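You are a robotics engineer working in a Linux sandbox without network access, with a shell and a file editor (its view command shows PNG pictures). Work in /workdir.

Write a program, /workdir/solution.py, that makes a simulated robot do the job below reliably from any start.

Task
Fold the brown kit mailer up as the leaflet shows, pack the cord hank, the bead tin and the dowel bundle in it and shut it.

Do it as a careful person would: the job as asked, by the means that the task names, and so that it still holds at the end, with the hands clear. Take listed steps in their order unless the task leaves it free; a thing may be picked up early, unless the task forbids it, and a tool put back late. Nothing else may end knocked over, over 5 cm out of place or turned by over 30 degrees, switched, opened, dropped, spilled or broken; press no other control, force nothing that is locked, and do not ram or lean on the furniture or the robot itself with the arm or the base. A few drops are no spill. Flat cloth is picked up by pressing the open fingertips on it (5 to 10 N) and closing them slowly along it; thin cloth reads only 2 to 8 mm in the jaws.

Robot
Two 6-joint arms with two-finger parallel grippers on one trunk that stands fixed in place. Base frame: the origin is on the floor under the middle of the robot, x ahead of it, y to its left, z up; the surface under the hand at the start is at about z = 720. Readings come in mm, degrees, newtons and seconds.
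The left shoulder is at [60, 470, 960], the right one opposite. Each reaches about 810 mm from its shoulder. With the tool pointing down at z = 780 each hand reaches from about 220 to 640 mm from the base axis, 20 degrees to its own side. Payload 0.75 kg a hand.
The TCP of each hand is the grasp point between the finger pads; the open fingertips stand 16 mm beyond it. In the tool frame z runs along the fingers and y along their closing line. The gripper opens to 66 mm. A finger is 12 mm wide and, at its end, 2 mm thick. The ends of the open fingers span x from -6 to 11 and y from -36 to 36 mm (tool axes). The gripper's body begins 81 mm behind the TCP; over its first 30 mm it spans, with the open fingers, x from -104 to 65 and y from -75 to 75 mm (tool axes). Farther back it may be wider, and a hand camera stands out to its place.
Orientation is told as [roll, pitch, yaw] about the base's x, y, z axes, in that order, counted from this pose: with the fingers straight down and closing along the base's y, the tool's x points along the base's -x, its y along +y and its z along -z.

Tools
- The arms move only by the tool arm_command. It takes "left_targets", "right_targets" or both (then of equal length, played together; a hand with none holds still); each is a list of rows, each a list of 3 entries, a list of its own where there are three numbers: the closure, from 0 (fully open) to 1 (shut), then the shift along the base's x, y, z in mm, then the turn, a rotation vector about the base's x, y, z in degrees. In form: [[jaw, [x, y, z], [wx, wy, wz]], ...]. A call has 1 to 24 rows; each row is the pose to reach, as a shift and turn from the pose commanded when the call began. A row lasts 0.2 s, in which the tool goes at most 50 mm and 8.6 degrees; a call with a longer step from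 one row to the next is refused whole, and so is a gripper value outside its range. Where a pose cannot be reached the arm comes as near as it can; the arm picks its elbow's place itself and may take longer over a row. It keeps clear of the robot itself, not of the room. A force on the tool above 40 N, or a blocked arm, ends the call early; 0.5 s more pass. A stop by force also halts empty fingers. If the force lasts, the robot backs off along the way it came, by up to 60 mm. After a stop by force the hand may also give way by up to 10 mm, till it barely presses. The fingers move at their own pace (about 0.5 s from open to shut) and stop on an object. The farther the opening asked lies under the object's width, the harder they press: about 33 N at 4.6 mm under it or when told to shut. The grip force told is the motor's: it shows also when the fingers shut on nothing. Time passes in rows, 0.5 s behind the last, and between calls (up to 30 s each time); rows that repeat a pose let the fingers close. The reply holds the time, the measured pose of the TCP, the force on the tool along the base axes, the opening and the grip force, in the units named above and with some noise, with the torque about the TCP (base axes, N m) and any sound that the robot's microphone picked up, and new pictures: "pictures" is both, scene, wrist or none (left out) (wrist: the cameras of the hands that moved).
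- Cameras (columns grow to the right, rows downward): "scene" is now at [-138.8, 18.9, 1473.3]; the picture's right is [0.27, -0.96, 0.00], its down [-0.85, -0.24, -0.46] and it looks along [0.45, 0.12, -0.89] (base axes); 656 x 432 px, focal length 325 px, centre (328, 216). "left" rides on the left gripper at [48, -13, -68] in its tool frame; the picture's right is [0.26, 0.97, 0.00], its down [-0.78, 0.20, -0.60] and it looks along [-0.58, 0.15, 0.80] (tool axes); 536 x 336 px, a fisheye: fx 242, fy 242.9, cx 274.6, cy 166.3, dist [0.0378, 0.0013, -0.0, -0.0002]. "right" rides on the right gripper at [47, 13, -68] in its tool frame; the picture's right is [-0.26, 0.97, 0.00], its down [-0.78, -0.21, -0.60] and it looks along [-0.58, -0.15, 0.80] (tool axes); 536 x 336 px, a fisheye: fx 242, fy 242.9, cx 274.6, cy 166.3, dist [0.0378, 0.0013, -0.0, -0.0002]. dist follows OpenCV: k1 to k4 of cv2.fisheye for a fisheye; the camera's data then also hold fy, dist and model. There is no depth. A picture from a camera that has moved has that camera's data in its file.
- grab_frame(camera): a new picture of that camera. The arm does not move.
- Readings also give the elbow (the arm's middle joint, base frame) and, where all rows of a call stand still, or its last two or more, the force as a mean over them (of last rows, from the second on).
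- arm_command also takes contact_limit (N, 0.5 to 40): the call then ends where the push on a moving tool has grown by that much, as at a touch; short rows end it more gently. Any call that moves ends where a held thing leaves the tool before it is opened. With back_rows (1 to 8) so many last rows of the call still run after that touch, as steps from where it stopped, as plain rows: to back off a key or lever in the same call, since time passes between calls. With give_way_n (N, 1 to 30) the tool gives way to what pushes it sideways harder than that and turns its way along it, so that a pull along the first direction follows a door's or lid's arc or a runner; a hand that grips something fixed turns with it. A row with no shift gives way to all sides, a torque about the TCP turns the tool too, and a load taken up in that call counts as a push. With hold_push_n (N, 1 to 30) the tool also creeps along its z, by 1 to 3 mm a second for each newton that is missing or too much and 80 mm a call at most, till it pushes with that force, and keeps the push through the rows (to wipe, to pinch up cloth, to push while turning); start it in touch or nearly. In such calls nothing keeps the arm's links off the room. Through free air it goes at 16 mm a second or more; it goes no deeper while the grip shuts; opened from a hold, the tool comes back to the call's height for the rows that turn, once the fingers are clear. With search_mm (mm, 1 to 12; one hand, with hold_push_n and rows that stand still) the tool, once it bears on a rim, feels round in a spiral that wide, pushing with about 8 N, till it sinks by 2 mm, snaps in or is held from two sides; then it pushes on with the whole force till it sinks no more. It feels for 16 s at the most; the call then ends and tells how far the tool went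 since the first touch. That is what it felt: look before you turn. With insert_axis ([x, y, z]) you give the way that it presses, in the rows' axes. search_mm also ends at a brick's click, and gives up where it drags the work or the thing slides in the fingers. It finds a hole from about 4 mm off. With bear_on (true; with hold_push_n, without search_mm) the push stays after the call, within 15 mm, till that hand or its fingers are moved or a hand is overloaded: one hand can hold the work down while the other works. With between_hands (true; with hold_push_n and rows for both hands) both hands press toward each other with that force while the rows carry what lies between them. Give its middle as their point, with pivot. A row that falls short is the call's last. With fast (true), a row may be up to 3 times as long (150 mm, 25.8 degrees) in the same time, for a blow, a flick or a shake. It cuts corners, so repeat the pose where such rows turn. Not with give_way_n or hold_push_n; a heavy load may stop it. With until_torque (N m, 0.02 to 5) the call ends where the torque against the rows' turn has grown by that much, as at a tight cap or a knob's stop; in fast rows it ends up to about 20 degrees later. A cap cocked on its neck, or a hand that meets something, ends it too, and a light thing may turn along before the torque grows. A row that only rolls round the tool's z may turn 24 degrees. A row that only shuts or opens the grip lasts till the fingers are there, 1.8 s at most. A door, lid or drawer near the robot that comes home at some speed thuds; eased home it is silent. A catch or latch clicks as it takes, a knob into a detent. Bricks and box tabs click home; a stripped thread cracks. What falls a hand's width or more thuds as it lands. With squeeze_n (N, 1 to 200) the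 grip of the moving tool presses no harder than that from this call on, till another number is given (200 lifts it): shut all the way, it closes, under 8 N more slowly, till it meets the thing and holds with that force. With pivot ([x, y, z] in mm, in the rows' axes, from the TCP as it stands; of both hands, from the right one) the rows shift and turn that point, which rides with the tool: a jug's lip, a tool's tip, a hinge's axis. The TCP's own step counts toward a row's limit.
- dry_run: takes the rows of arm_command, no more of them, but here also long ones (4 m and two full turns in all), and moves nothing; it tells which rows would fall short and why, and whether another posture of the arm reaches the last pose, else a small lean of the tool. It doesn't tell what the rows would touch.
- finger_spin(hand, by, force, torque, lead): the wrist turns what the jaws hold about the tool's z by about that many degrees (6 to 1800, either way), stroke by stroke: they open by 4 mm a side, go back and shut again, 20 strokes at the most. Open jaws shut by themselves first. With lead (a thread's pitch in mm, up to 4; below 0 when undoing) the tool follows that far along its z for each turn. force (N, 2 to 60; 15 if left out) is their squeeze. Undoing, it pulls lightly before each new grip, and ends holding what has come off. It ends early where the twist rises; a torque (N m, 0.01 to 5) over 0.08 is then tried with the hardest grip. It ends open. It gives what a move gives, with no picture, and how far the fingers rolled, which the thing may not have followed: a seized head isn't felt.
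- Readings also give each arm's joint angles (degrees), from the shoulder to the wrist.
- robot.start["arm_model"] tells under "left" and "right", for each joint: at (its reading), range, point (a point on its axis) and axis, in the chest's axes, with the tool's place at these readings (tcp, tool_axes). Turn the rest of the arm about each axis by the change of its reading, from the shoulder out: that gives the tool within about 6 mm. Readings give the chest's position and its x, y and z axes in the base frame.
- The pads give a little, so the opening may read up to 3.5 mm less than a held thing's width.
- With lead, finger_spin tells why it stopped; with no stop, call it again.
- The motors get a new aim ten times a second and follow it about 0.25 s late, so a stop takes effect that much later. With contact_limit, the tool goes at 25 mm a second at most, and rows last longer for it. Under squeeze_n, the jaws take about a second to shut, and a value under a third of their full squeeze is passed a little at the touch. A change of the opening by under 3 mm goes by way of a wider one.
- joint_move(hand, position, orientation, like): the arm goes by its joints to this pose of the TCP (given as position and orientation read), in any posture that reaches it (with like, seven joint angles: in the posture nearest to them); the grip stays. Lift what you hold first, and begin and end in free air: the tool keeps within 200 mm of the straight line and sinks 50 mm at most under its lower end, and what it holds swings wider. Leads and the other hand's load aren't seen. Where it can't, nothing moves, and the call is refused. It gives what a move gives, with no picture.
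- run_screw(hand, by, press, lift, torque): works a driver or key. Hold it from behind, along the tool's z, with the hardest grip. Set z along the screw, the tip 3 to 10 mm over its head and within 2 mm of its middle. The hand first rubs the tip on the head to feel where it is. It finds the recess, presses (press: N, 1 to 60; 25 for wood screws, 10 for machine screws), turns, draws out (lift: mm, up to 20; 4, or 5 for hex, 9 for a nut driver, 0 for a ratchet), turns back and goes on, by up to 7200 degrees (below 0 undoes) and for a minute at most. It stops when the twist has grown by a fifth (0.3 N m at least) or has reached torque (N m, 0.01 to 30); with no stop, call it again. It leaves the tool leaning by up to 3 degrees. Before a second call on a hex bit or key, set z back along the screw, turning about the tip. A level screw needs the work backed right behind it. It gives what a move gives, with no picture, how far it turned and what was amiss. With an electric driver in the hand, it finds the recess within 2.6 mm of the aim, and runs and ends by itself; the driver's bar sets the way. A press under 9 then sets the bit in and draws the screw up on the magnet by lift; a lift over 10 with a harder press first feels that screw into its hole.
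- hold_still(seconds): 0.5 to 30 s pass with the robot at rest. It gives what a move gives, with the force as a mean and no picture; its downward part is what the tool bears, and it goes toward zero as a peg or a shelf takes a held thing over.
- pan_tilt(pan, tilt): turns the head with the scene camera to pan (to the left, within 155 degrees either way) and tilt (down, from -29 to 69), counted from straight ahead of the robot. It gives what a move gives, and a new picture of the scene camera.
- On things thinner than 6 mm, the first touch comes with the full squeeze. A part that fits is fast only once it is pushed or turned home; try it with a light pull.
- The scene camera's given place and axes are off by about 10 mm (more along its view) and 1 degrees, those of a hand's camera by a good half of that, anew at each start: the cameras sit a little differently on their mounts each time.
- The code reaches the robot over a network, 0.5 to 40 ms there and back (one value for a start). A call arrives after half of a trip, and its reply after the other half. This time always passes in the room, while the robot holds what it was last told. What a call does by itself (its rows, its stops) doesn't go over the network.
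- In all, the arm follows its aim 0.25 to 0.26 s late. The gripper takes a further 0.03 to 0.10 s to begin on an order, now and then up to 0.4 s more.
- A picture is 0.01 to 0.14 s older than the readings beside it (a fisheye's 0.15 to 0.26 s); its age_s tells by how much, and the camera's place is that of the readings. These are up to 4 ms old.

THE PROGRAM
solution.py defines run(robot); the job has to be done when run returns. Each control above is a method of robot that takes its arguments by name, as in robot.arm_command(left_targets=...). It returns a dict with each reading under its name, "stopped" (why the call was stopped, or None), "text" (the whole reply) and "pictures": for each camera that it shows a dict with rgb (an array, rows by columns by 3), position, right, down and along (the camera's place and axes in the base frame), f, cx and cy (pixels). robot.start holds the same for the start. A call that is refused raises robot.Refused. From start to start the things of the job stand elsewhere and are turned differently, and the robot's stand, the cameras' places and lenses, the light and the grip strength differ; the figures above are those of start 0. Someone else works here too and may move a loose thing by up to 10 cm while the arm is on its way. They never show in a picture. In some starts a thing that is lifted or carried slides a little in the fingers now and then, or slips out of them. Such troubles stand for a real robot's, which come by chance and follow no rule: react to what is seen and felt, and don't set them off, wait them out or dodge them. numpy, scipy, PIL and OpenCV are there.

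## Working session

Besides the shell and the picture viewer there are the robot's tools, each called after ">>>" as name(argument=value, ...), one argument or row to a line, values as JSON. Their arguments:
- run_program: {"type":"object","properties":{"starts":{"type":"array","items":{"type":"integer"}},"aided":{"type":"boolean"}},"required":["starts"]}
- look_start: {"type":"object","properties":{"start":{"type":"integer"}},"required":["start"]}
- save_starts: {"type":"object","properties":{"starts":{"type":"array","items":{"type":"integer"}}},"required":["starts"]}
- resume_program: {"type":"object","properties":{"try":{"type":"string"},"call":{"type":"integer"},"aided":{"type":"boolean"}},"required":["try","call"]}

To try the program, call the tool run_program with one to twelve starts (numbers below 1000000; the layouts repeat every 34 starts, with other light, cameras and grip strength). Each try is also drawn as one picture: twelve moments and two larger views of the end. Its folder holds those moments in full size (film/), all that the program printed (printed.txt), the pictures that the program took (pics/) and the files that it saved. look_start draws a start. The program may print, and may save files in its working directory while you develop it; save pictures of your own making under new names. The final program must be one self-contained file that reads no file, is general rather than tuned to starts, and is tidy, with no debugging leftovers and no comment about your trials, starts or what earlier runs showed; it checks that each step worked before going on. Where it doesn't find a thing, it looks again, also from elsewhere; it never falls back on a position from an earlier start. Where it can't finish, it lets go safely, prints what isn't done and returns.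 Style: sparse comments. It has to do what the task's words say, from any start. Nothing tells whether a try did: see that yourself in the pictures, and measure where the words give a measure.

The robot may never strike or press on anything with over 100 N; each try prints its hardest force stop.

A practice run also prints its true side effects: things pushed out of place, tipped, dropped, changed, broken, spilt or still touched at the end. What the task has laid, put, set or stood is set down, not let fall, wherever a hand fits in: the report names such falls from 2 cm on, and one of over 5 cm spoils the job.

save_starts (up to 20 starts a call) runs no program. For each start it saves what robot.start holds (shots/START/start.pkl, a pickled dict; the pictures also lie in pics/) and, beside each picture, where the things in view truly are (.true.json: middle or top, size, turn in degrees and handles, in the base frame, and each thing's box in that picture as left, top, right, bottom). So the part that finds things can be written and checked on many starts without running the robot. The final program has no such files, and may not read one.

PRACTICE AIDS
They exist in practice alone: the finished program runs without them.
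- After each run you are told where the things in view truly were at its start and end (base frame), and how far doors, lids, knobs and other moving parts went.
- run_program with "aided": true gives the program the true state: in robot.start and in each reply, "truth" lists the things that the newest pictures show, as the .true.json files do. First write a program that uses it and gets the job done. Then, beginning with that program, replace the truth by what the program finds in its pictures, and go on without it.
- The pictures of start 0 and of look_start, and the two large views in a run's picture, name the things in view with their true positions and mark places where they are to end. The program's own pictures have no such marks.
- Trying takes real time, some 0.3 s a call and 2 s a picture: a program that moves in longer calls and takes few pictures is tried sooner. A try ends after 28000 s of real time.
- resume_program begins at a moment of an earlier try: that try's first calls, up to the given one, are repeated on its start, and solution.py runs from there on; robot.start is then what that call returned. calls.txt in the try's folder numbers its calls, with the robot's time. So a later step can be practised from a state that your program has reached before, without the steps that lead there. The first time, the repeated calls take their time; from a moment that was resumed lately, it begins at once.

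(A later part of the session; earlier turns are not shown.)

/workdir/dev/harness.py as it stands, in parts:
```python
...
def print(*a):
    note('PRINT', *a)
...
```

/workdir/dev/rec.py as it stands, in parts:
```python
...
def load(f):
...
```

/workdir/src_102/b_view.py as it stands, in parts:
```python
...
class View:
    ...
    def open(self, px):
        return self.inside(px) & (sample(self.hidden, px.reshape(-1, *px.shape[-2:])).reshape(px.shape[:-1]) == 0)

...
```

View /workdir/tmp/ends_102.png

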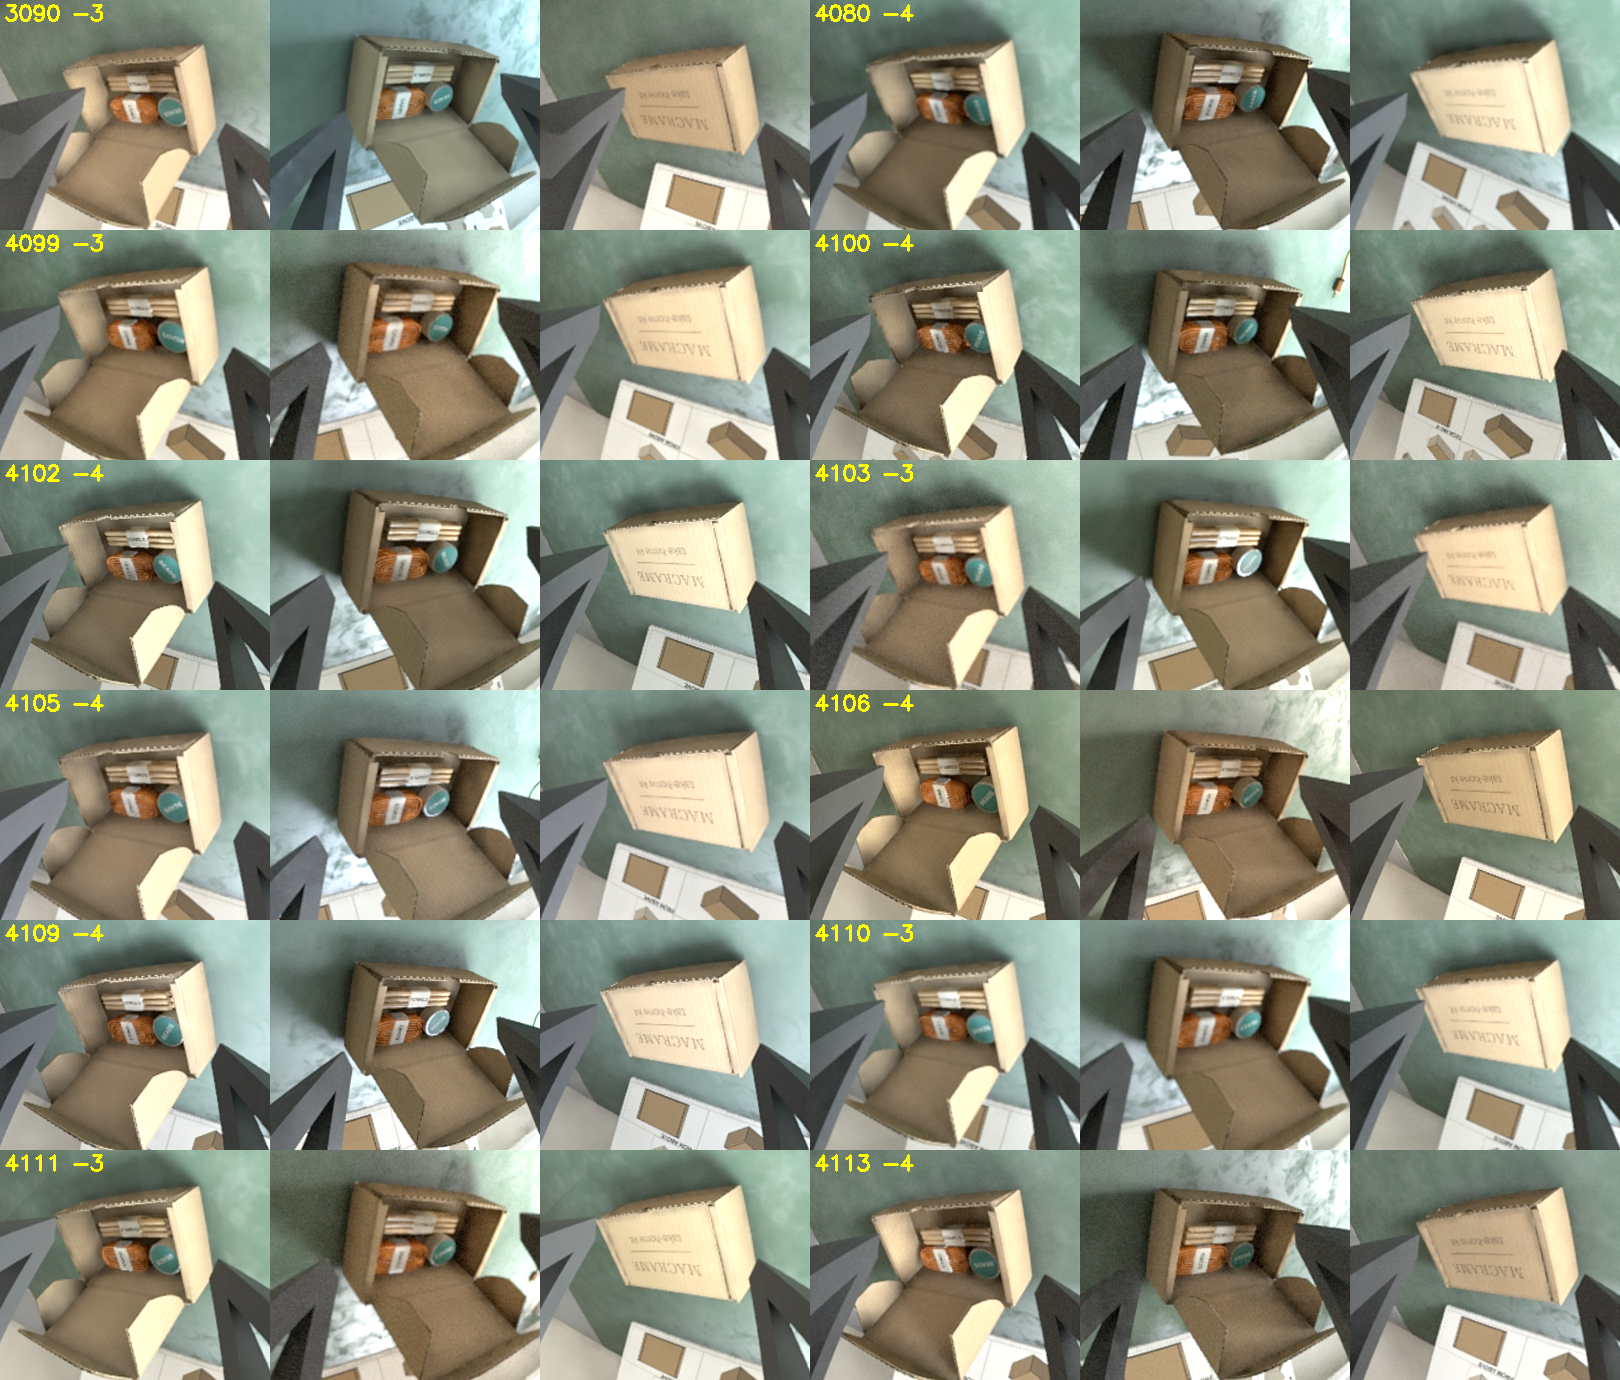

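```bash
cd /workdir; ls runs/102_start4102; for s in 4102 4113; do echo $s; grep -n -v "arm_command$\|grab_frame$\|hold_still$" runs/102_start$s/calls.txt | head; ls runs/102_start$s/pics/*.png | sed 's/.*\///; s/.png//' | awk -F_ '$1>370 && $1<470' | tr '\n' ' '; echo; done; python3 dev/lg.py 100_start3086 428 440 'db' | cut -c1-200
```

```text
calls.txt
film
film.png
pics
printed.txt
solution.py
4102
2:2 3.5 s pan_tilt
379_left 379_right 380_scene 382_left 395_left 395_right 396_scene 398_left 410_left 410_right 411_scene 414_right 422_left 422_right 423_scene 424_left 424_right 425_scene 428_right 437_left 437_right 438_scene 439_left 439_right 440_scene 443_right 455_left 455_right 456_scene 
4113
2:2 3.5 s pan_tilt
383_left 383_right 384_scene 392_left 392_right 393_scene 395_left 407_left 407_right 408_scene 410_left 421_left 421_right 422_scene 424_right 436_left 436_right 437_scene 452_left 452_right 453_scene 466_left 466_right 467_scene 
428 travel:1015 R(-36 -305 107.0)e(1 -1 2)f(1 1 3)g66 box 395 13 721 2/0 db=(393, -288, 728, 179, 0)
429 travel:1015 R(-12 -306 75.1)e(-0 -1 0)f(-8 -3 3)g49 box 395 13 721 2/0 db=(393, -288, 728, 179, 0)
430 take:1746 R(-11 -305 38.6)e(0 0 2)f(2 1 4)g49 box 395 13 721 2/0 db=(393, -288, 728, 179, 0)
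431 take:1747 R(-14 -306 3.2)e(-2 -1 -2)f(-4 -3 5)g49 box 395 13 721 2/0 db=(393, -288, 728, 179, 0)
432 take:1748 R(-12 -306 3.3)e(-1 -1 -2)f(-4 -2 3)g24 box 395 13 721 2/0 db=(393, -290, 729, 179, 0)
433 take:1751 R(-13 -306 44.8)e(-1 -1 -2)f(-1 -0 -7)g24 box 395 13 721 2/0 db=(393, -290, 770, 179, 0)
434 put:2130 R(-33 -249 167.8)e(-2 1 -2)f(0 0 0)g0 box 395 13 721 2/0 db=(383, -374, 728, -179, 0) stopped in row 8 (right hand): the held thing left the tool; the commanded pose is now the measured o
435 withdraw:1072 L(-74 283 237.9)e(-2 0 -2)f(-0 -0 -5)g66 box 395 13 721 2/0 db=(383, -374, 728, -179, 0)
436 withdraw:1072 R(-34 -249 236.4)e(-0 -0 -1)f(0 0 -5)g0 box 395 13 721 2/0 db=(383, -374, 728, -179, 0)
437 travel:1015 L(-76 144 172.7)e(-1 1 -4)f(-5 4 1)g66 R(-76 -143 175.1)e(-1 -0 -2)f(1 1 4)g66 box 395 13 721 2/0 db=(383, -374, 728, -179, 0)
438 look_down:1080 box 395 13 721 2/0 db=(383, -374, 728, -179, 0)
439 travel:1015 L(-71 254 177.2)e(1 1 0)f(7 -3 -3)g66 box 395 13 721 2/0 db=(383, -374, 728, -179, 0)
440 travel:1015 R(-38 -387 103.8)e(0 -2 -1)f(3 -0 2)g66 box 395 13 721 2/0 db=(383, -374, 728, -179, 0)
```

```bash
cd /workdir; python3 - <<'E'
import cv2,numpy as np
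a='runs/102_start4102/pics/%s.png'; b='runs/102_start4113/pics/%s.png'
fs=[a%'414_right',a%'423_scene',a%'428_right',a%'438_scene',a%'443_right',a%'455_right',b%'424_right',b%'436_right',b%'437_scene']
ims=[]
for f in fs:
    im=cv2.imread(f)
    im=im[30:366,60:596] if 'scene' in f else im
    im=np.ascontiguousarray(im); cv2.putText(im,f[14:18]+' '+f.split('/')[-1][:-4],(4,20),0,.6,(0,255,255),2); ims.append(im)
cv2.imwrite('tmp/m.png',np.vstack([np.hstack(ims[i:i+3]) for i in (0,3,6)]))
E
sed -n 414,456p runs/102_start4102/calls.txt | tr '\n' ';'; echo; sed -n 424,437p runs/102_start4113/calls.txt | tr '\n' ';'
```

```text
414 1022.2 s arm_command;415 1023.9 s arm_command;416 1025.2 s arm_command;417 1030.6 s arm_command;418 1030.6 s grab_frame;419 1035.0 s arm_command;420 1038.7 s arm_command;421 1039.4 s arm_command;422 1041.0 s arm_command;423 1042.3 s arm_command;424 1043.4 s arm_command;425 1044.1 s arm_command;426 1045.0 s arm_command;427 1046.5 s arm_command;428 1051.7 s arm_command;429 1054.2 s hold_still;430 1057.3 s arm_command;431 1058.2 s arm_command;432 1059.5 s arm_command;433 1064.3 s arm_command;434 1064.3 s grab_frame;435 1071.5 s arm_command;436 1072.2 s arm_command;437 1073.7 s arm_command;438 1075.0 s arm_command;439 1076.0 s arm_command;440 1076.9 s arm_command;441 1078.4 s arm_command;442 1082.5 s arm_command;443 1085.0 s hold_still;444 1087.6 s arm_command;445 1088.5 s arm_command;446 1089.8 s arm_command;447 1094.5 s arm_command;448 1094.6 s grab_frame;449 1102.9 s arm_command;450 1108.2 s arm_command;451 1108.9 s arm_command;452 1110.4 s arm_command;453 1111.8 s arm_command;454 1112.7 s arm_command;455 1113.4 s arm_command;456 1116.5 s arm_command;
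424 1012.1 s grab_frame;425 1020.3 s arm_command;426 1025.6 s arm_command;427 1026.3 s arm_command;428 1027.9 s arm_command;429 1029.2 s arm_command;430 1030.2 s arm_command;431 1033.3 s arm_command;432 1041.8 s hold_still;433 1043.6 s arm_command;434 1044.9 s arm_command;435 1049.9 s arm_command;436 1054.6 s arm_command;437 1054.7 s grab_frame;
```

View /workdir/tmp/m.png

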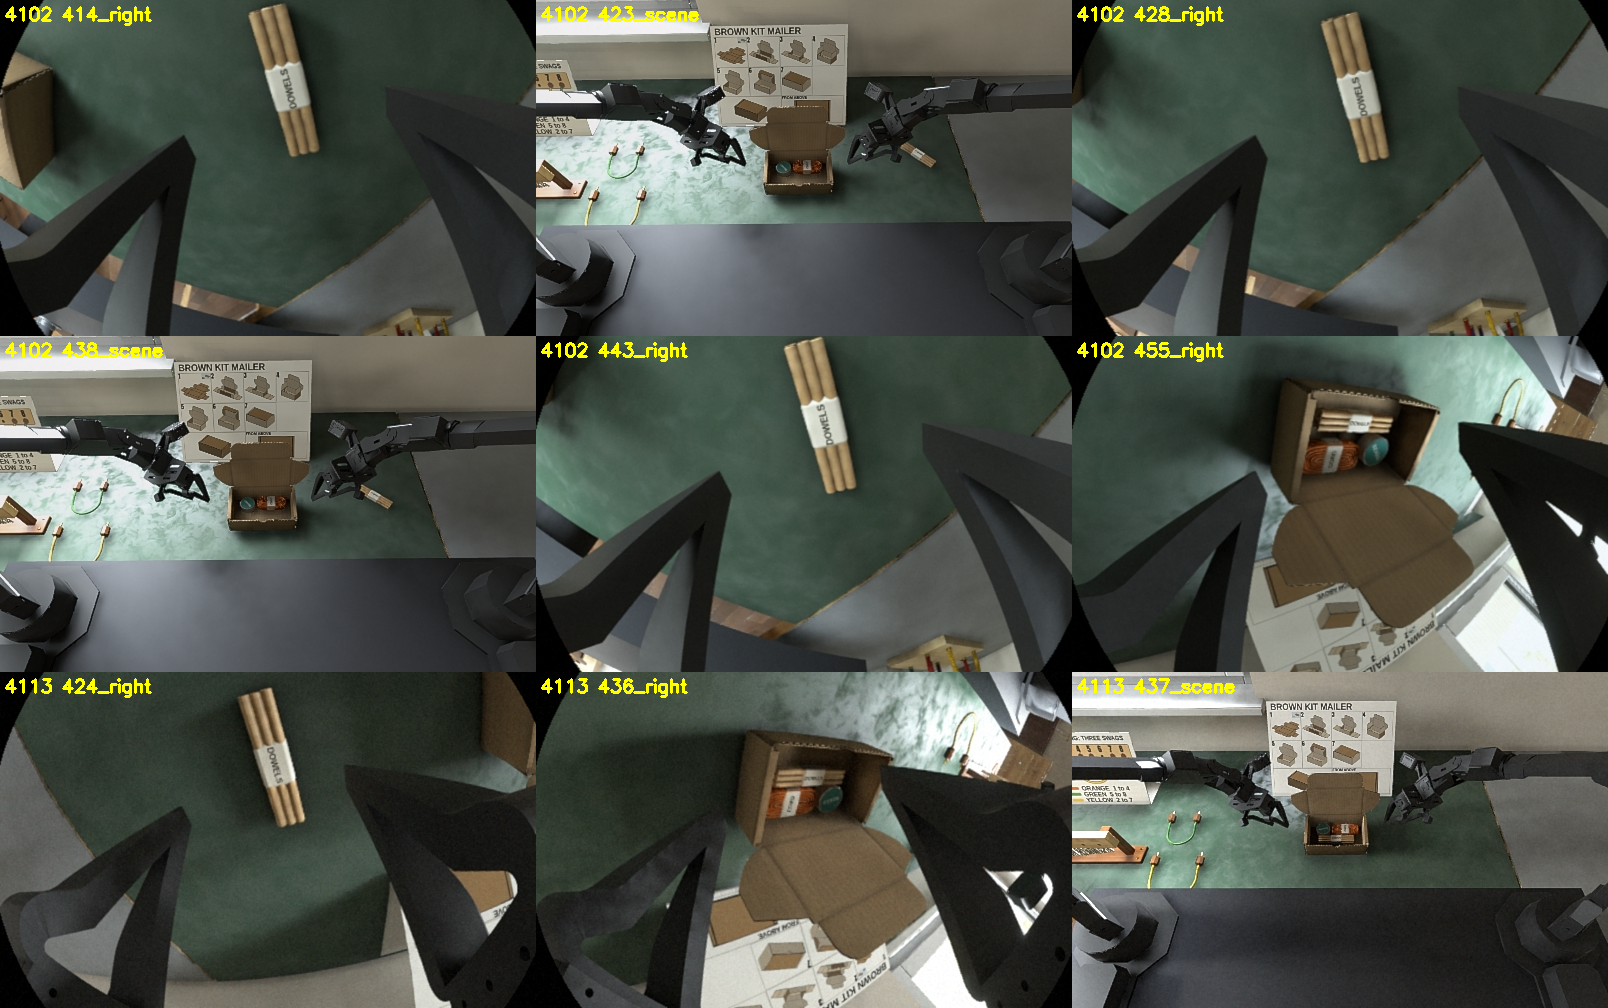

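>>> save_starts(
  starts=[5000,5001,5002,5003,5004,5005,5006,5007,5008,5009,5010,5011,5012,5013,5014,5015,5016,5017,5018,5019],
)

```text
shots/5000: start.pkl, pics/000_scene.true.json, pics/000_right.true.json, pics/000_left.true.json
shots/5001: start.pkl, pics/000_scene.true.json, pics/000_right.true.json, pics/000_left.true.json
shots/5002: start.pkl, pics/000_scene.true.json, pics/000_right.true.json, pics/000_left.true.json
shots/5003: start.pkl, pics/000_scene.true.json, pics/000_right.true.json, pics/000_left.true.json
shots/5004: start.pkl, pics/000_scene.true.json, pics/000_right.true.json, pics/000_left.true.json
shots/5005: start.pkl, pics/000_scene.true.json, pics/000_right.true.json, pics/000_left.true.json
shots/5006: start.pkl, pics/000_scene.true.json, pics/000_right.true.json, pics/000_left.true.json
shots/5007: start.pkl, pics/000_scene.true.json, pics/000_right.true.json, pics/000_left.true.json
shots/5008: start.pkl, pics/000_scene.true.json, pics/000_right.true.json, pics/000_left.true.json
shots/5009: start.pkl, pics/000_scene.true.json, pics/000_right.true.json, pics/000_left.true.json
shots/5010: start.pkl, pics/000_scene.true.json, pics/000_right.true.json, pics/000_left.true.json
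shots/5011: start.pkl, pics/000_scene.true.json, pics/000_right.true.json, pics/000_left.true.json
shots/5012: start.pkl, pics/000_scene.true.json, pics/000_right.true.json, pics/000_left.true.json
shots/5013: start.pkl, pics/000_scene.true.json, pics/000_right.true.json, pics/000_left.true.json
shots/5014: start.pkl, pics/000_scene.true.json, pics/000_right.true.json, pics/000_left.true.json
shots/5015: start.pkl, pics/000_scene.true.json, pics/000_right.true.json, pics/000_left.true.json
shots/5016: start.pkl, pics/000_scene.true.json, pics/000_right.true.json, pics/000_left.true.json
shots/5017: start.pkl, pics/000_scene.true.json, pics/000_right.true.json, pics/000_left.true.json
shots/5018: start.pkl, pics/000_scene.true.json, pics/000_right.true.json, pics/000_left.true.json
shots/5019: start.pkl, pics/000_scene.true.json, pics/000_right.true.json, pics/000_left.true.json
```

```bash
cd /workdir; ls shots/5000 shots/5000/pics; python3 -c "
import json; d=json.load(open('/workdir/shots/5000/pics/000_scene.true.json')); print(type(d)); print(str(d)[:700])"
```

```text
shots/5000:
pics
start.pkl

shots/5000/pics:
000_left.json
000_left.png
000_left.true.json
000_right.json
000_right.png
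000_right.true.json
000_scene.json
000_scene.png
000_scene.true.json
<class 'dict'>
{'time_s': 0.0, 'things': [{'name': 'brown kit mailer', 'centre': [353.0, -34.0, 721.0], 'size': [186.0, 108.0, 3.0], 'yaw': -76.0, 'tilt': 0, 'foot_top_z': [720.0, 723.0], 'box': [281, 198, 340, 239]}, {'name': 'cord hank', 'centre': [417.0, 266.0, 730.0], 'size': [84.0, 41.0, 20.0], 'yaw': -65.0, 'tilt': 0, 'foot_top_z': [720.0, 740.0], 'box': [212, 205, 237, 223]}, {'name': 'brown kit mailer inside', 'top': [356.0, -33.0, 723.0], 'size': [142.0, 81.0], 'yaw': -76.0}, {'name': 'bead tin', 'centre': [543.0, 184.0, 730.0], 'size': [44.0, 44.0, 20.0], 'yaw': -7.0, 'tilt': 0, 'foot_top_z': [720.0, 740.0], 'box': [241, 179, 254, 190]}, {'name': 'dowel bundle', 'centre': [525.0, -220.0, 728.0], 
```

>>> save_starts(
  starts=[5020,5021,5022,5023,5024,5025,5026,5027,5028,5029,5030,5031,5032,5033,5034,5035,5036,5037,5038,5039],
)

```text
shots/5020: start.pkl, pics/000_scene.true.json, pics/000_right.true.json, pics/000_left.true.json
shots/5021: start.pkl, pics/000_scene.true.json, pics/000_right.true.json, pics/000_left.true.json
shots/5022: start.pkl, pics/000_scene.true.json, pics/000_right.true.json, pics/000_left.true.json
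shots/5023: start.pkl, pics/000_scene.true.json, pics/000_right.true.json, pics/000_left.true.json
shots/5024: start.pkl, pics/000_scene.true.json, pics/000_right.true.json, pics/000_left.true.json
shots/5025: start.pkl, pics/000_scene.true.json, pics/000_right.true.json, pics/000_left.true.json
shots/5026: start.pkl, pics/000_scene.true.json, pics/000_right.true.json, pics/000_left.true.json
shots/5027: start.pkl, pics/000_scene.true.json, pics/000_right.true.json, pics/000_left.true.json
shots/5028: start.pkl, pics/000_scene.true.json, pics/000_right.true.json, pics/000_left.true.json
shots/5029: start.pkl, pics/000_scene.true.json, pics/000_right.true.json, pics/000_left.true.json
shots/5030: start.pkl, pics/000_scene.true.json, pics/000_right.true.json, pics/000_left.true.json
shots/5031: start.pkl, pics/000_scene.true.json, pics/000_right.true.json, pics/000_left.true.json
shots/5032: start.pkl, pics/000_scene.true.json, pics/000_right.true.json, pics/000_left.true.json
shots/5033: start.pkl, pics/000_scene.true.json, pics/000_right.true.json, pics/000_left.true.json
shots/5034: start.pkl, pics/000_scene.true.json, pics/000_right.true.json, pics/000_left.true.json
shots/5035: start.pkl, pics/000_scene.true.json, pics/000_right.true.json, pics/000_left.true.json
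shots/5036: start.pkl, pics/000_scene.true.json, pics/000_right.true.json, pics/000_left.true.json
shots/5037: start.pkl, pics/000_scene.true.json, pics/000_right.true.json, pics/000_left.true.json
shots/5038: start.pkl, pics/000_scene.true.json, pics/000_right.true.json, pics/000_left.true.json
shots/5039: start.pkl, pics/000_scene.true.json, pics/000_right.true.json, pics/000_left.true.json
```

```bash
cd /workdir; cat > tmp/scan.py <<'E'
import glob,cv2,numpy as np,sys
from scipy.stats import rankdata
dirs={d.split('start')[-1]:d for d in sorted(glob.glob('/workdir/runs/*_start*')) if glob.glob(d+'/pics/000_right.png') and int(d.split('/')[-1][:3])>=80}
old=set(dirs); dirs.update({d.split('/')[-1]:d for d in glob.glob('/workdir/shots/5???')})
rows={}
for s,d in dirs.items():
    row=[]
    for c in ('scene','left','right'):
        im=np.float32(cv2.imread(d+'/pics/000_%s.png'%c)); im=im[:, 60:-60]
        L=np.log(cv2.GaussianBlur(im,(0,0),1)+6); b,g,r=L.reshape(-1,3).T
        ok=(g>3.4)&(g<5.4); grey=im.mean(-1)
        fine=np.abs(grey-cv2.GaussianBlur(grey,(0,0),.8)); sm=cv2.GaussianBlur(grey,(0,0),.7)
        g1=np.hypot(*np.gradient(sm)); g2=np.hypot(*np.gradient(cv2.GaussianBlur(grey,(0,0),2.5)))
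        row+=[np.median((r-b)[ok]),np.median((g-(r+b)/2)[ok]),np.median(g),(im.min(-1)>245).mean(),np.percentile(g1,99.5)/np.percentile(g2,99.5),np.median(fine)/np.median(grey+10)*100]
    rows[s]=row
S=list(rows); A=np.array([rows[s] for s in S]); O=np.array([s in old for s in S])
names=[c+'.'+k for c in 'slr' for k in ('r-b','green','level','white','sharp','noise')]
print(O.sum(),'old',(~O).sum(),'new')
for j,n in enumerate(names):
    lo,hi=A[O,j].min(),A[O,j].max()
    out=[(S[i],A[i,j]) for i in np.argsort(A[:,j]) if not O[i] and not lo<=A[i,j]<=hi]
    print(n.ljust(8),'old %.2f %.2f %.2f'%(lo,np.median(A[O,j]),hi),' '.join('%s:%.2f'%o for o in out))
E
python3 tmp/scan.py
```

```text
112 old 40 new
s.r-b    old -0.13 0.03 0.23 5020:-0.14
s.green  old -0.02 0.02 0.06 5020:-0.03
s.level  old 4.14 4.47 4.76 5014:4.02 5026:4.78
s.white  old 0.00 0.01 0.06 
s.sharp  old 2.24 2.64 3.24 
s.noise  old 0.36 0.74 1.74 
l.r-b    old -0.19 0.01 0.16 5039:-0.20
l.green  old 0.03 0.06 0.12 5002:0.02
l.level  old 4.43 4.82 5.06 5010:4.36 5015:5.09
l.white  old 0.00 0.00 0.04 
l.sharp  old 1.78 2.21 2.90 5002:1.71
l.noise  old 0.33 0.60 1.24 5010:1.38
r.r-b    old -0.23 0.10 0.31 
r.green  old 0.01 0.05 0.10 
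r.level  old 4.04 4.46 4.89 
r.white  old 0.00 0.00 0.02 5013:0.03 5025:0.04
r.sharp  old 1.74 2.12 2.60 5032:2.67
r.noise  old 0.38 0.76 1.72 5033:0.33 5031:1.78
```

```bash
cd /workdir; sed -n 1,250p src/e_fold.py
```

```text
# ---------------------------------------------------------------- folding
# A crease keeps a little over half of the angle that it was bent to, so flaps are bent well past square.

class Folder(Bench):
    def drag(self, goal, force=11.):
        """Slides the mailer over the table with both hands pressed on it. Leaning fingers would jam."""
        hands, start = self.hands, self.box
        self.press_card(goal, force)
        at, aim = {h: self.tip(h) for h in SIDE}, goal.values()
        marks = np.array([start.local(hands[h].pose()[0]) for h in SIDE])
        for _ in range(3):
            self.box = Frame(*aim)
            try:
                hands.move({h: [self.pose(h, at[h], push=-force * UP)] for h in SIDE}, step=8, swing=3)
            finally:
                now = np.array([hands[h].pose()[0] for h in SIDE])
                yaw = atan2(*(now[0] - now[1])[1::-1]) - atan2(*(marks[0] - marks[1])[1::-1])
                self.box = Frame(*(now.mean(0) - rz(yaw) @ marks.mean(0))[:2], yaw)
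            miss = goal.values() - self.box.values()
            if np.abs(miss * (1, 1, 2)).max() < 5:
                break
            aim = aim + .8 * miss
        self.leave_card()

    def carry(self, goal):
        """Slides the box by its front wall."""
        def astride(hand, y, z, jaw, pitch=4.):
            return self.pose(hand, (-54 - z * cos(self.angles['front']) - (pitch - 4) / 2, y, z), 28, pitch, -90, jaw)

        def way_in(hand):
            return astride(hand, 10, 100, 30, 16), astride(hand, -10, 72, 30, 16), astride(hand, -20, 48, 30, 14), astride(hand, -25, 39, 30)

        hand, go = max(SIDE, key=lambda h: min(self.hands[h].margin(w.p, w.R) for w in way_in(h))), self.hands.go
        ways = way_in(hand)
        self.travel({hand: ways[0]})
        self.hands.reach(hand, ways[1])
        self.hands.reach(hand, *ways[2:])
        go(hand, ways[3]._replace(jaw=0), rest=3, squeeze_n=33)
        if not 1 < self.hands[hand].gap < 7:
            raise Trouble('the fingers missed the front wall')
        self.box = goal
        ways = way_in(hand)
        go(hand, ways[3]._replace(jaw=0), step=12, swing=3)
        go(hand, ways[3], rest=2)
        go(hand, ways[2], ways[0])

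    def pry_start(self, hand, x, rim):
        return self.pose(hand, (x, rim + 10, 42), 6, jaw=56, finger=OUT)

    def pry(self, hand, x, crease, length, top, force):
        """Catches the rim of a flap that lies flat and lifts it, pressing toward its crease."""
        def finger(r, z, push=(0, 0, 0)):
            return self.pose(hand, (x, crease + r, z), 6, jaw=56, push=push, finger=OUT)

        def where():
            return self.tip(hand, OUT) - (0, crease, 0)

        def arc(a, lift, down=0.):
            # The arm is stiffest along itself, so the push leans that way.
            out, up = OUT * cos(a) + UP * sin(a), UP * cos(a) - OUT * sin(a)
            return finger(radius * cos(a), ground + radius * sin(a), lift * up - force * (1 - a / 170) * (out - (.3, 0, 0)) - down * UP)

        self.hands.reach(hand, self.pry_start(hand, x, crease + length), finger(length + 10, 9))
        self.hands.go(hand, finger(length + 10, 0), finger(length + 10, 0, -5 * UP), step=4)
        radius, ground = length - 1, where()[2]
        if ground > 5:
            raise Trouble('the %s fingertip did not get down to the table' % hand)
        for _ in range(2):
            self.hands.go(hand, arc(0, 0, 3.5), step=3)
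            x, radius, ground = where()
        if not -12 < radius - length < 7:
            raise Trouble("the %s hand missed a flap's rim" % hand)
        angle, lift, first = 0., 2., [arc(0, 0)]
        for _ in range(12):
            by = min(18, top + 3 - angle)
            self.hands.go(hand, *first, *[arc(angle + by * f / 3, lift) for f in (1, 2, 3)], step=30)
            _, r, z = where() - ground * UP
            if np.hypot(r, z) < radius - 5 - angle / 4:
                raise Trouble('a flap slid off the %s fingertip' % hand)
            angle, lift, first = atan2(z, r), np.clip(lift + .08 * (angle + by - atan2(z, r)) - .4, 0, 5), []
            if angle > top - 4:
                break
        self.lift(hand, (0, 14, 8))

    def pinch(self, hand, panel, at, angles, toward, jaw=0., push=(0, 0, 0), back=0., way_up=-1):
        """The fingertips on either face of a panel, at a point of the flat blank, pointing nearest to toward."""
        flip = vec(1, SIDE[hand], 1)
        p, R = folded(angles)[panel]
        y, z = R[:, 2] * SIDE[hand] * way_up, flip * toward
        z = unit(z - (z @ y) * y)
        return Way(self.box(p + R @ (flip * (*at, CARD / 2)) - back * z), self.box.R @ np.c_[np.cross(y, z), y, z],
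                   jaw, self.box.R @ (flip * push))

    def behind_lid(self, hand, b, y=75., gap=3., radius=102., force=0.):
        """One finger behind the lid; the other, in front of it, ends in the notch between wing and ear."""
        lean, roll = (np.interp(b, (0, 30, 60, 90, 110, 130, 145, 157), values) for values in
                      ((57, 57, 51, 45, 45, 35, 23, 15), (-180, -145, -114, -90, -50, -20, -5, -5)))
        normal = vec(sin(b), 0, -cos(b))
        return self.pose(hand, vec(54 + radius * cos(b), y, radius * sin(b)) + gap * normal, lean, 0, roll, 60,
                         -force * normal, normal + 1e-3 * OUT)

    def lift_lid(self):
        """Gets a finger under a wing and brings lid and back wall half up."""
        hand, other, go = 'right', 'left', self.hands.go

        def beside(y, z):
            return self.pose(hand, (174, y, z), 57, 0, -180, 60, finger=OUT)

        if self.angles['right wing'] < 10 and self.angles['back'] < 8:
            self.hold(other, (165, 40), 35, force=16, also=self.pry_start(hand, 174, 132))
            for top in (22, 32):
                self.pry(hand, 174, 82, 50, top, 9.5)
            self.angles['right wing'] = 14
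            self.unpin((0, 10, 30))
        depth = np.interp(self.angles['right wing'], (14, 28), (106, 92))
        self.hold(other, (-5, 20), 25, 5, -90, 17, also=beside(152, 45))
        self.hands.reach(hand, beside(148, 16), beside(143, 6))
        go(hand, beside(128, 3), beside(114, 3), beside(depth, 3), step=5)
        if self.tip(hand, OUT)[1] > 121:
            raise Trouble('the finger did not get under the wing')
        go(hand, *[self.behind_lid(hand, b, np.interp(b, (2, 16), (depth - 4, 75)), 0, np.interp(b, (10, 45), (120, 105)))
                   for b in (5, 10, 18, 30, 45, 60, 70, 80)], step=12)
        self.hands.wait(2)
        go(hand, *[self.behind_lid(hand, b) for b in (60, 45, 35)], self.behind_lid(hand, 35, 165, 10), step=20)
        self.angles.update(back=34, lid=8)
        self.unpin((0, 15, 28))

    def pin_side(self, hand, also):
        self.hold(hand, (-5, 155), 35, 0, -180, 20, also=also)

    def raise_back(self):
        hand, start, go = 'right', self.angles['back'], self.hands.go

        def pushed(b, force=0., gap=2.):
            return self.behind_lid(hand, b, 73, gap, np.interp(b, (45, 85), (102, 82)), force * b / 150)

        self.pin_side(OTHER[hand], self.behind_lid(hand, start, 175, 20))
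        go(hand, pushed(start, gap=20), free=.4)
        go(hand, *[pushed(b, 3) for b in (*np.arange(start, 110, 15), 110, 120, 130, 140, 147)], step=15)
        self.hands.wait(30)
        go(hand, *map(pushed, (140, 130, 120, 110, 100, 90, 82)), pushed(82, gap=10), step=25)
        self.angles['back'] = 84
        self.follow()
        self.flatten_wing()

    def flatten_wing(self):
        """Left bent, the wing that was pried up would stand in the side wall's way."""
        hand, start, go = 'right', np.clip(self.angles['right wing'], 12, 22), self.hands.go

        def pinched(bend, jaw=0., back=0.):
            return self.pinch(hand, 'right wing', (168, 104), dict(self.angles, **{'right wing': bend}), (0, -.85, -.5), jaw, back=back, way_up=1)

        if not self.pin:
            self.pin_side(OTHER[hand], pinched(start, 60, 70))
        go(hand, pinched(start, 60), free=.4)
        go(hand, pinched(start), pinched(start), pinched(-start), rest=5, squeeze_n=33)
        go(hand, pinched(0), pinched(0, 40), pinched(0, 40), pinched(0, 40, 70))
        self.angles['right wing'] = 0
        self.unpin()

    def lift_front(self):
        """Gets a finger under a front ear and brings the front wall half up by it."""
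        hand, other, go = 'right', 'left', self.hands.go
        ear = hand + ' front ear'

        def pinched(b, jaw=0., back=0., force=0., bend=None):
            angles = {'front': b, ear: np.interp(b, (10, 80), (42, 30)) if bend is None else bend}
            return self.pinch(hand, ear, (-88, 112), angles, (0, -.65, -.75), jaw, force * vec(sin(b), 0, cos(b)), back)

        def beside(y, z, lean=56., jaw=56.):
            return self.pose(hand, (-88, y, z), lean, 0, 0, jaw, finger=OUT)

        flat = self.angles[ear] < 10 and self.angles['front'] < 8
        self.hold(other, (-22, 20), 40, 5, -180, 17, also=self.pry_start(hand, -77, 139) if flat else beside(160, 45))
        if flat:
            self.pry(hand, -77, 90, 49, 45, 7)
            self.follow()
        self.hands.reach(hand, beside(155, 35), beside(152, 10), beside(146, 4))
        go(hand, beside(120, 4), beside(118, 5, 48, 30), pinched(0, 30), pinched(0), step=8, rest=3, squeeze_n=25)
        if self.hands[hand].gap < 1:
            raise Trouble('the fingers missed the front ear')
        go(hand, *[pinched(b, force=4 * min(1, b / 15)) for b in (8, 15, 22, 35, 50, 65, 80, 95)], step=10)
        self.hands.wait(3)
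        go(hand, pinched(70), pinched(45, bend=20), pinched(45, 30, bend=20), pinched(45, 30, 45, bend=20), step=20)
        self.angles.update({'front': 38, ear: 20})
        self.unpin((0, 15, 28))

    def before_front(self, hand, b, y, force=0., gap=3.):
        at = vec(-54 - 46 * cos(b) - gap * sin(b), y, CARD / 2 + 46 * sin(b) - gap * cos(b))
        return self.pose(hand, at, 22, np.interp(b, (70, 130), (4, 14)), -90, push=force * b / 150 * vec(sin(b), 0, cos(b)))

    def raise_front(self):
        hand, other, start = 'right', 'left', self.angles['front']
        entry = self.pose(hand, (-54 - 57 * cos(start) - 16, -40, max(10, 38 * sin(start) - 8)), 22, 4, -90)
        self.hold(other, (16, 120), 40, 5, -180, 20, also=shifted(entry, 50 * UP))
        self.hands.reach(hand, entry)
        self.hands.go(hand, *[self.before_front(hand, b, -40, 4) for b in (*np.arange(start + 12, 136, 15), 145)], step=12)
        self.hands.wait(30)
        self.hands.go(hand, *[self.before_front(hand, b, -40) for b in (135, 120, 105, 90, 75)], step=25)
        self.angles['front'] = 86
        self.lift(hand, (-5, 0, 45))
        self.unpin()

    def square_walls(self, hand):
        """A wall stays a few degrees toward where it was last pushed. Leaning out, its ears would stop the side walls."""
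        go = self.hands.go
        self.pin_base(OTHER[hand], self.behind_lid(hand, 76, 175, 18))
        go(hand, self.behind_lid(hand, 76, 73, 18, 82), free=.4)
        go(hand, *[self.behind_lid(hand, b, 73, 2, 82, force) for b, force in ((80, 0), (93, 1))], step=8, rest=4)
        go(hand, self.behind_lid(hand, 78, 73, 14, 82), self.behind_lid(hand, 78, 175, 14), step=25)
        self.travel({hand: shifted(self.before_front(hand, 78, 55, 0, 14), 45 * UP)})
        self.hands.reach(hand, self.before_front(hand, 78, 55, 0, 14))
        go(hand, self.before_front(hand, 92, 55, 2), step=6, rest=4)
        go(hand, self.before_front(hand, 78, 55, 0, 10), shifted(self.before_front(hand, 78, 55, 0, 14), 45 * UP), step=20)
        self.angles.update(front=87, back=85)
        self.unpin((0, 10, 85))

    def pin_base(self, hand, also):
        self.hold(hand, (0, 38), 15, 10, 180, 18, 90, also)

    def turn_ears(self, hand, walls):
        """The finger pushes low and far out; higher up it would bend the wall and jam the ear on the table."""
        for wall in walls:
            (s, pitch), name = (1, 12) if wall == 'back' else (-1, 0), '%s %s ear' % (hand, wall)

            def pushed(e, force=1.5):
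                r, z = np.interp(e, (30, 110), (41, 38)), np.interp(e, (0, 72, 135), (15, 22, 13)) if force else 15
                at = s * (54 - r * sin(e) + 3 * cos(e)), 90 + r * cos(e) + 3 * sin(e), z
                return self.pose(hand, at, 50, pitch, -180, push=force * vec(-s * cos(e), -sin(e), min(0, 2 * cos(e))))

            def beside(x, y, z):
                return self.pose(hand, (s * x, y, z), 50, pitch, -180)

            start, out = min(self.angles[name], 0), 4 + 45 * cos(self.angles[wall]) if wall == 'back' else 0
            if wall == walls[0]:
                self.pin_base(OTHER[hand], beside(77 + out, 166, 40))
            self.hands.reach(hand, beside(77 + out, 166, 40))
            self.hands.go(hand, shifted(pushed(start - 30, 0), out * self.box.R[:, 0]), step=20)
            self.hands.go(hand, *map(pushed, (start, 18, 36, 54, 72)), step=12)
            if np.linalg.norm(self.hands[hand].miss()) > 16:
                raise Trouble('the %s is stuck' % name)
            self.hands.go(hand, *map(pushed, (90, 108, 122, 140 + 2 * s)), step=15)
            self.hands.wait(15)
            self.hands.go(hand, *[pushed(e, 0) for e in (115, 90, 65)], beside(15, 170, 45), step=25)
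            self.angles[name] = 84
            self.follow()
        self.unpin((0, 10, 85))
```

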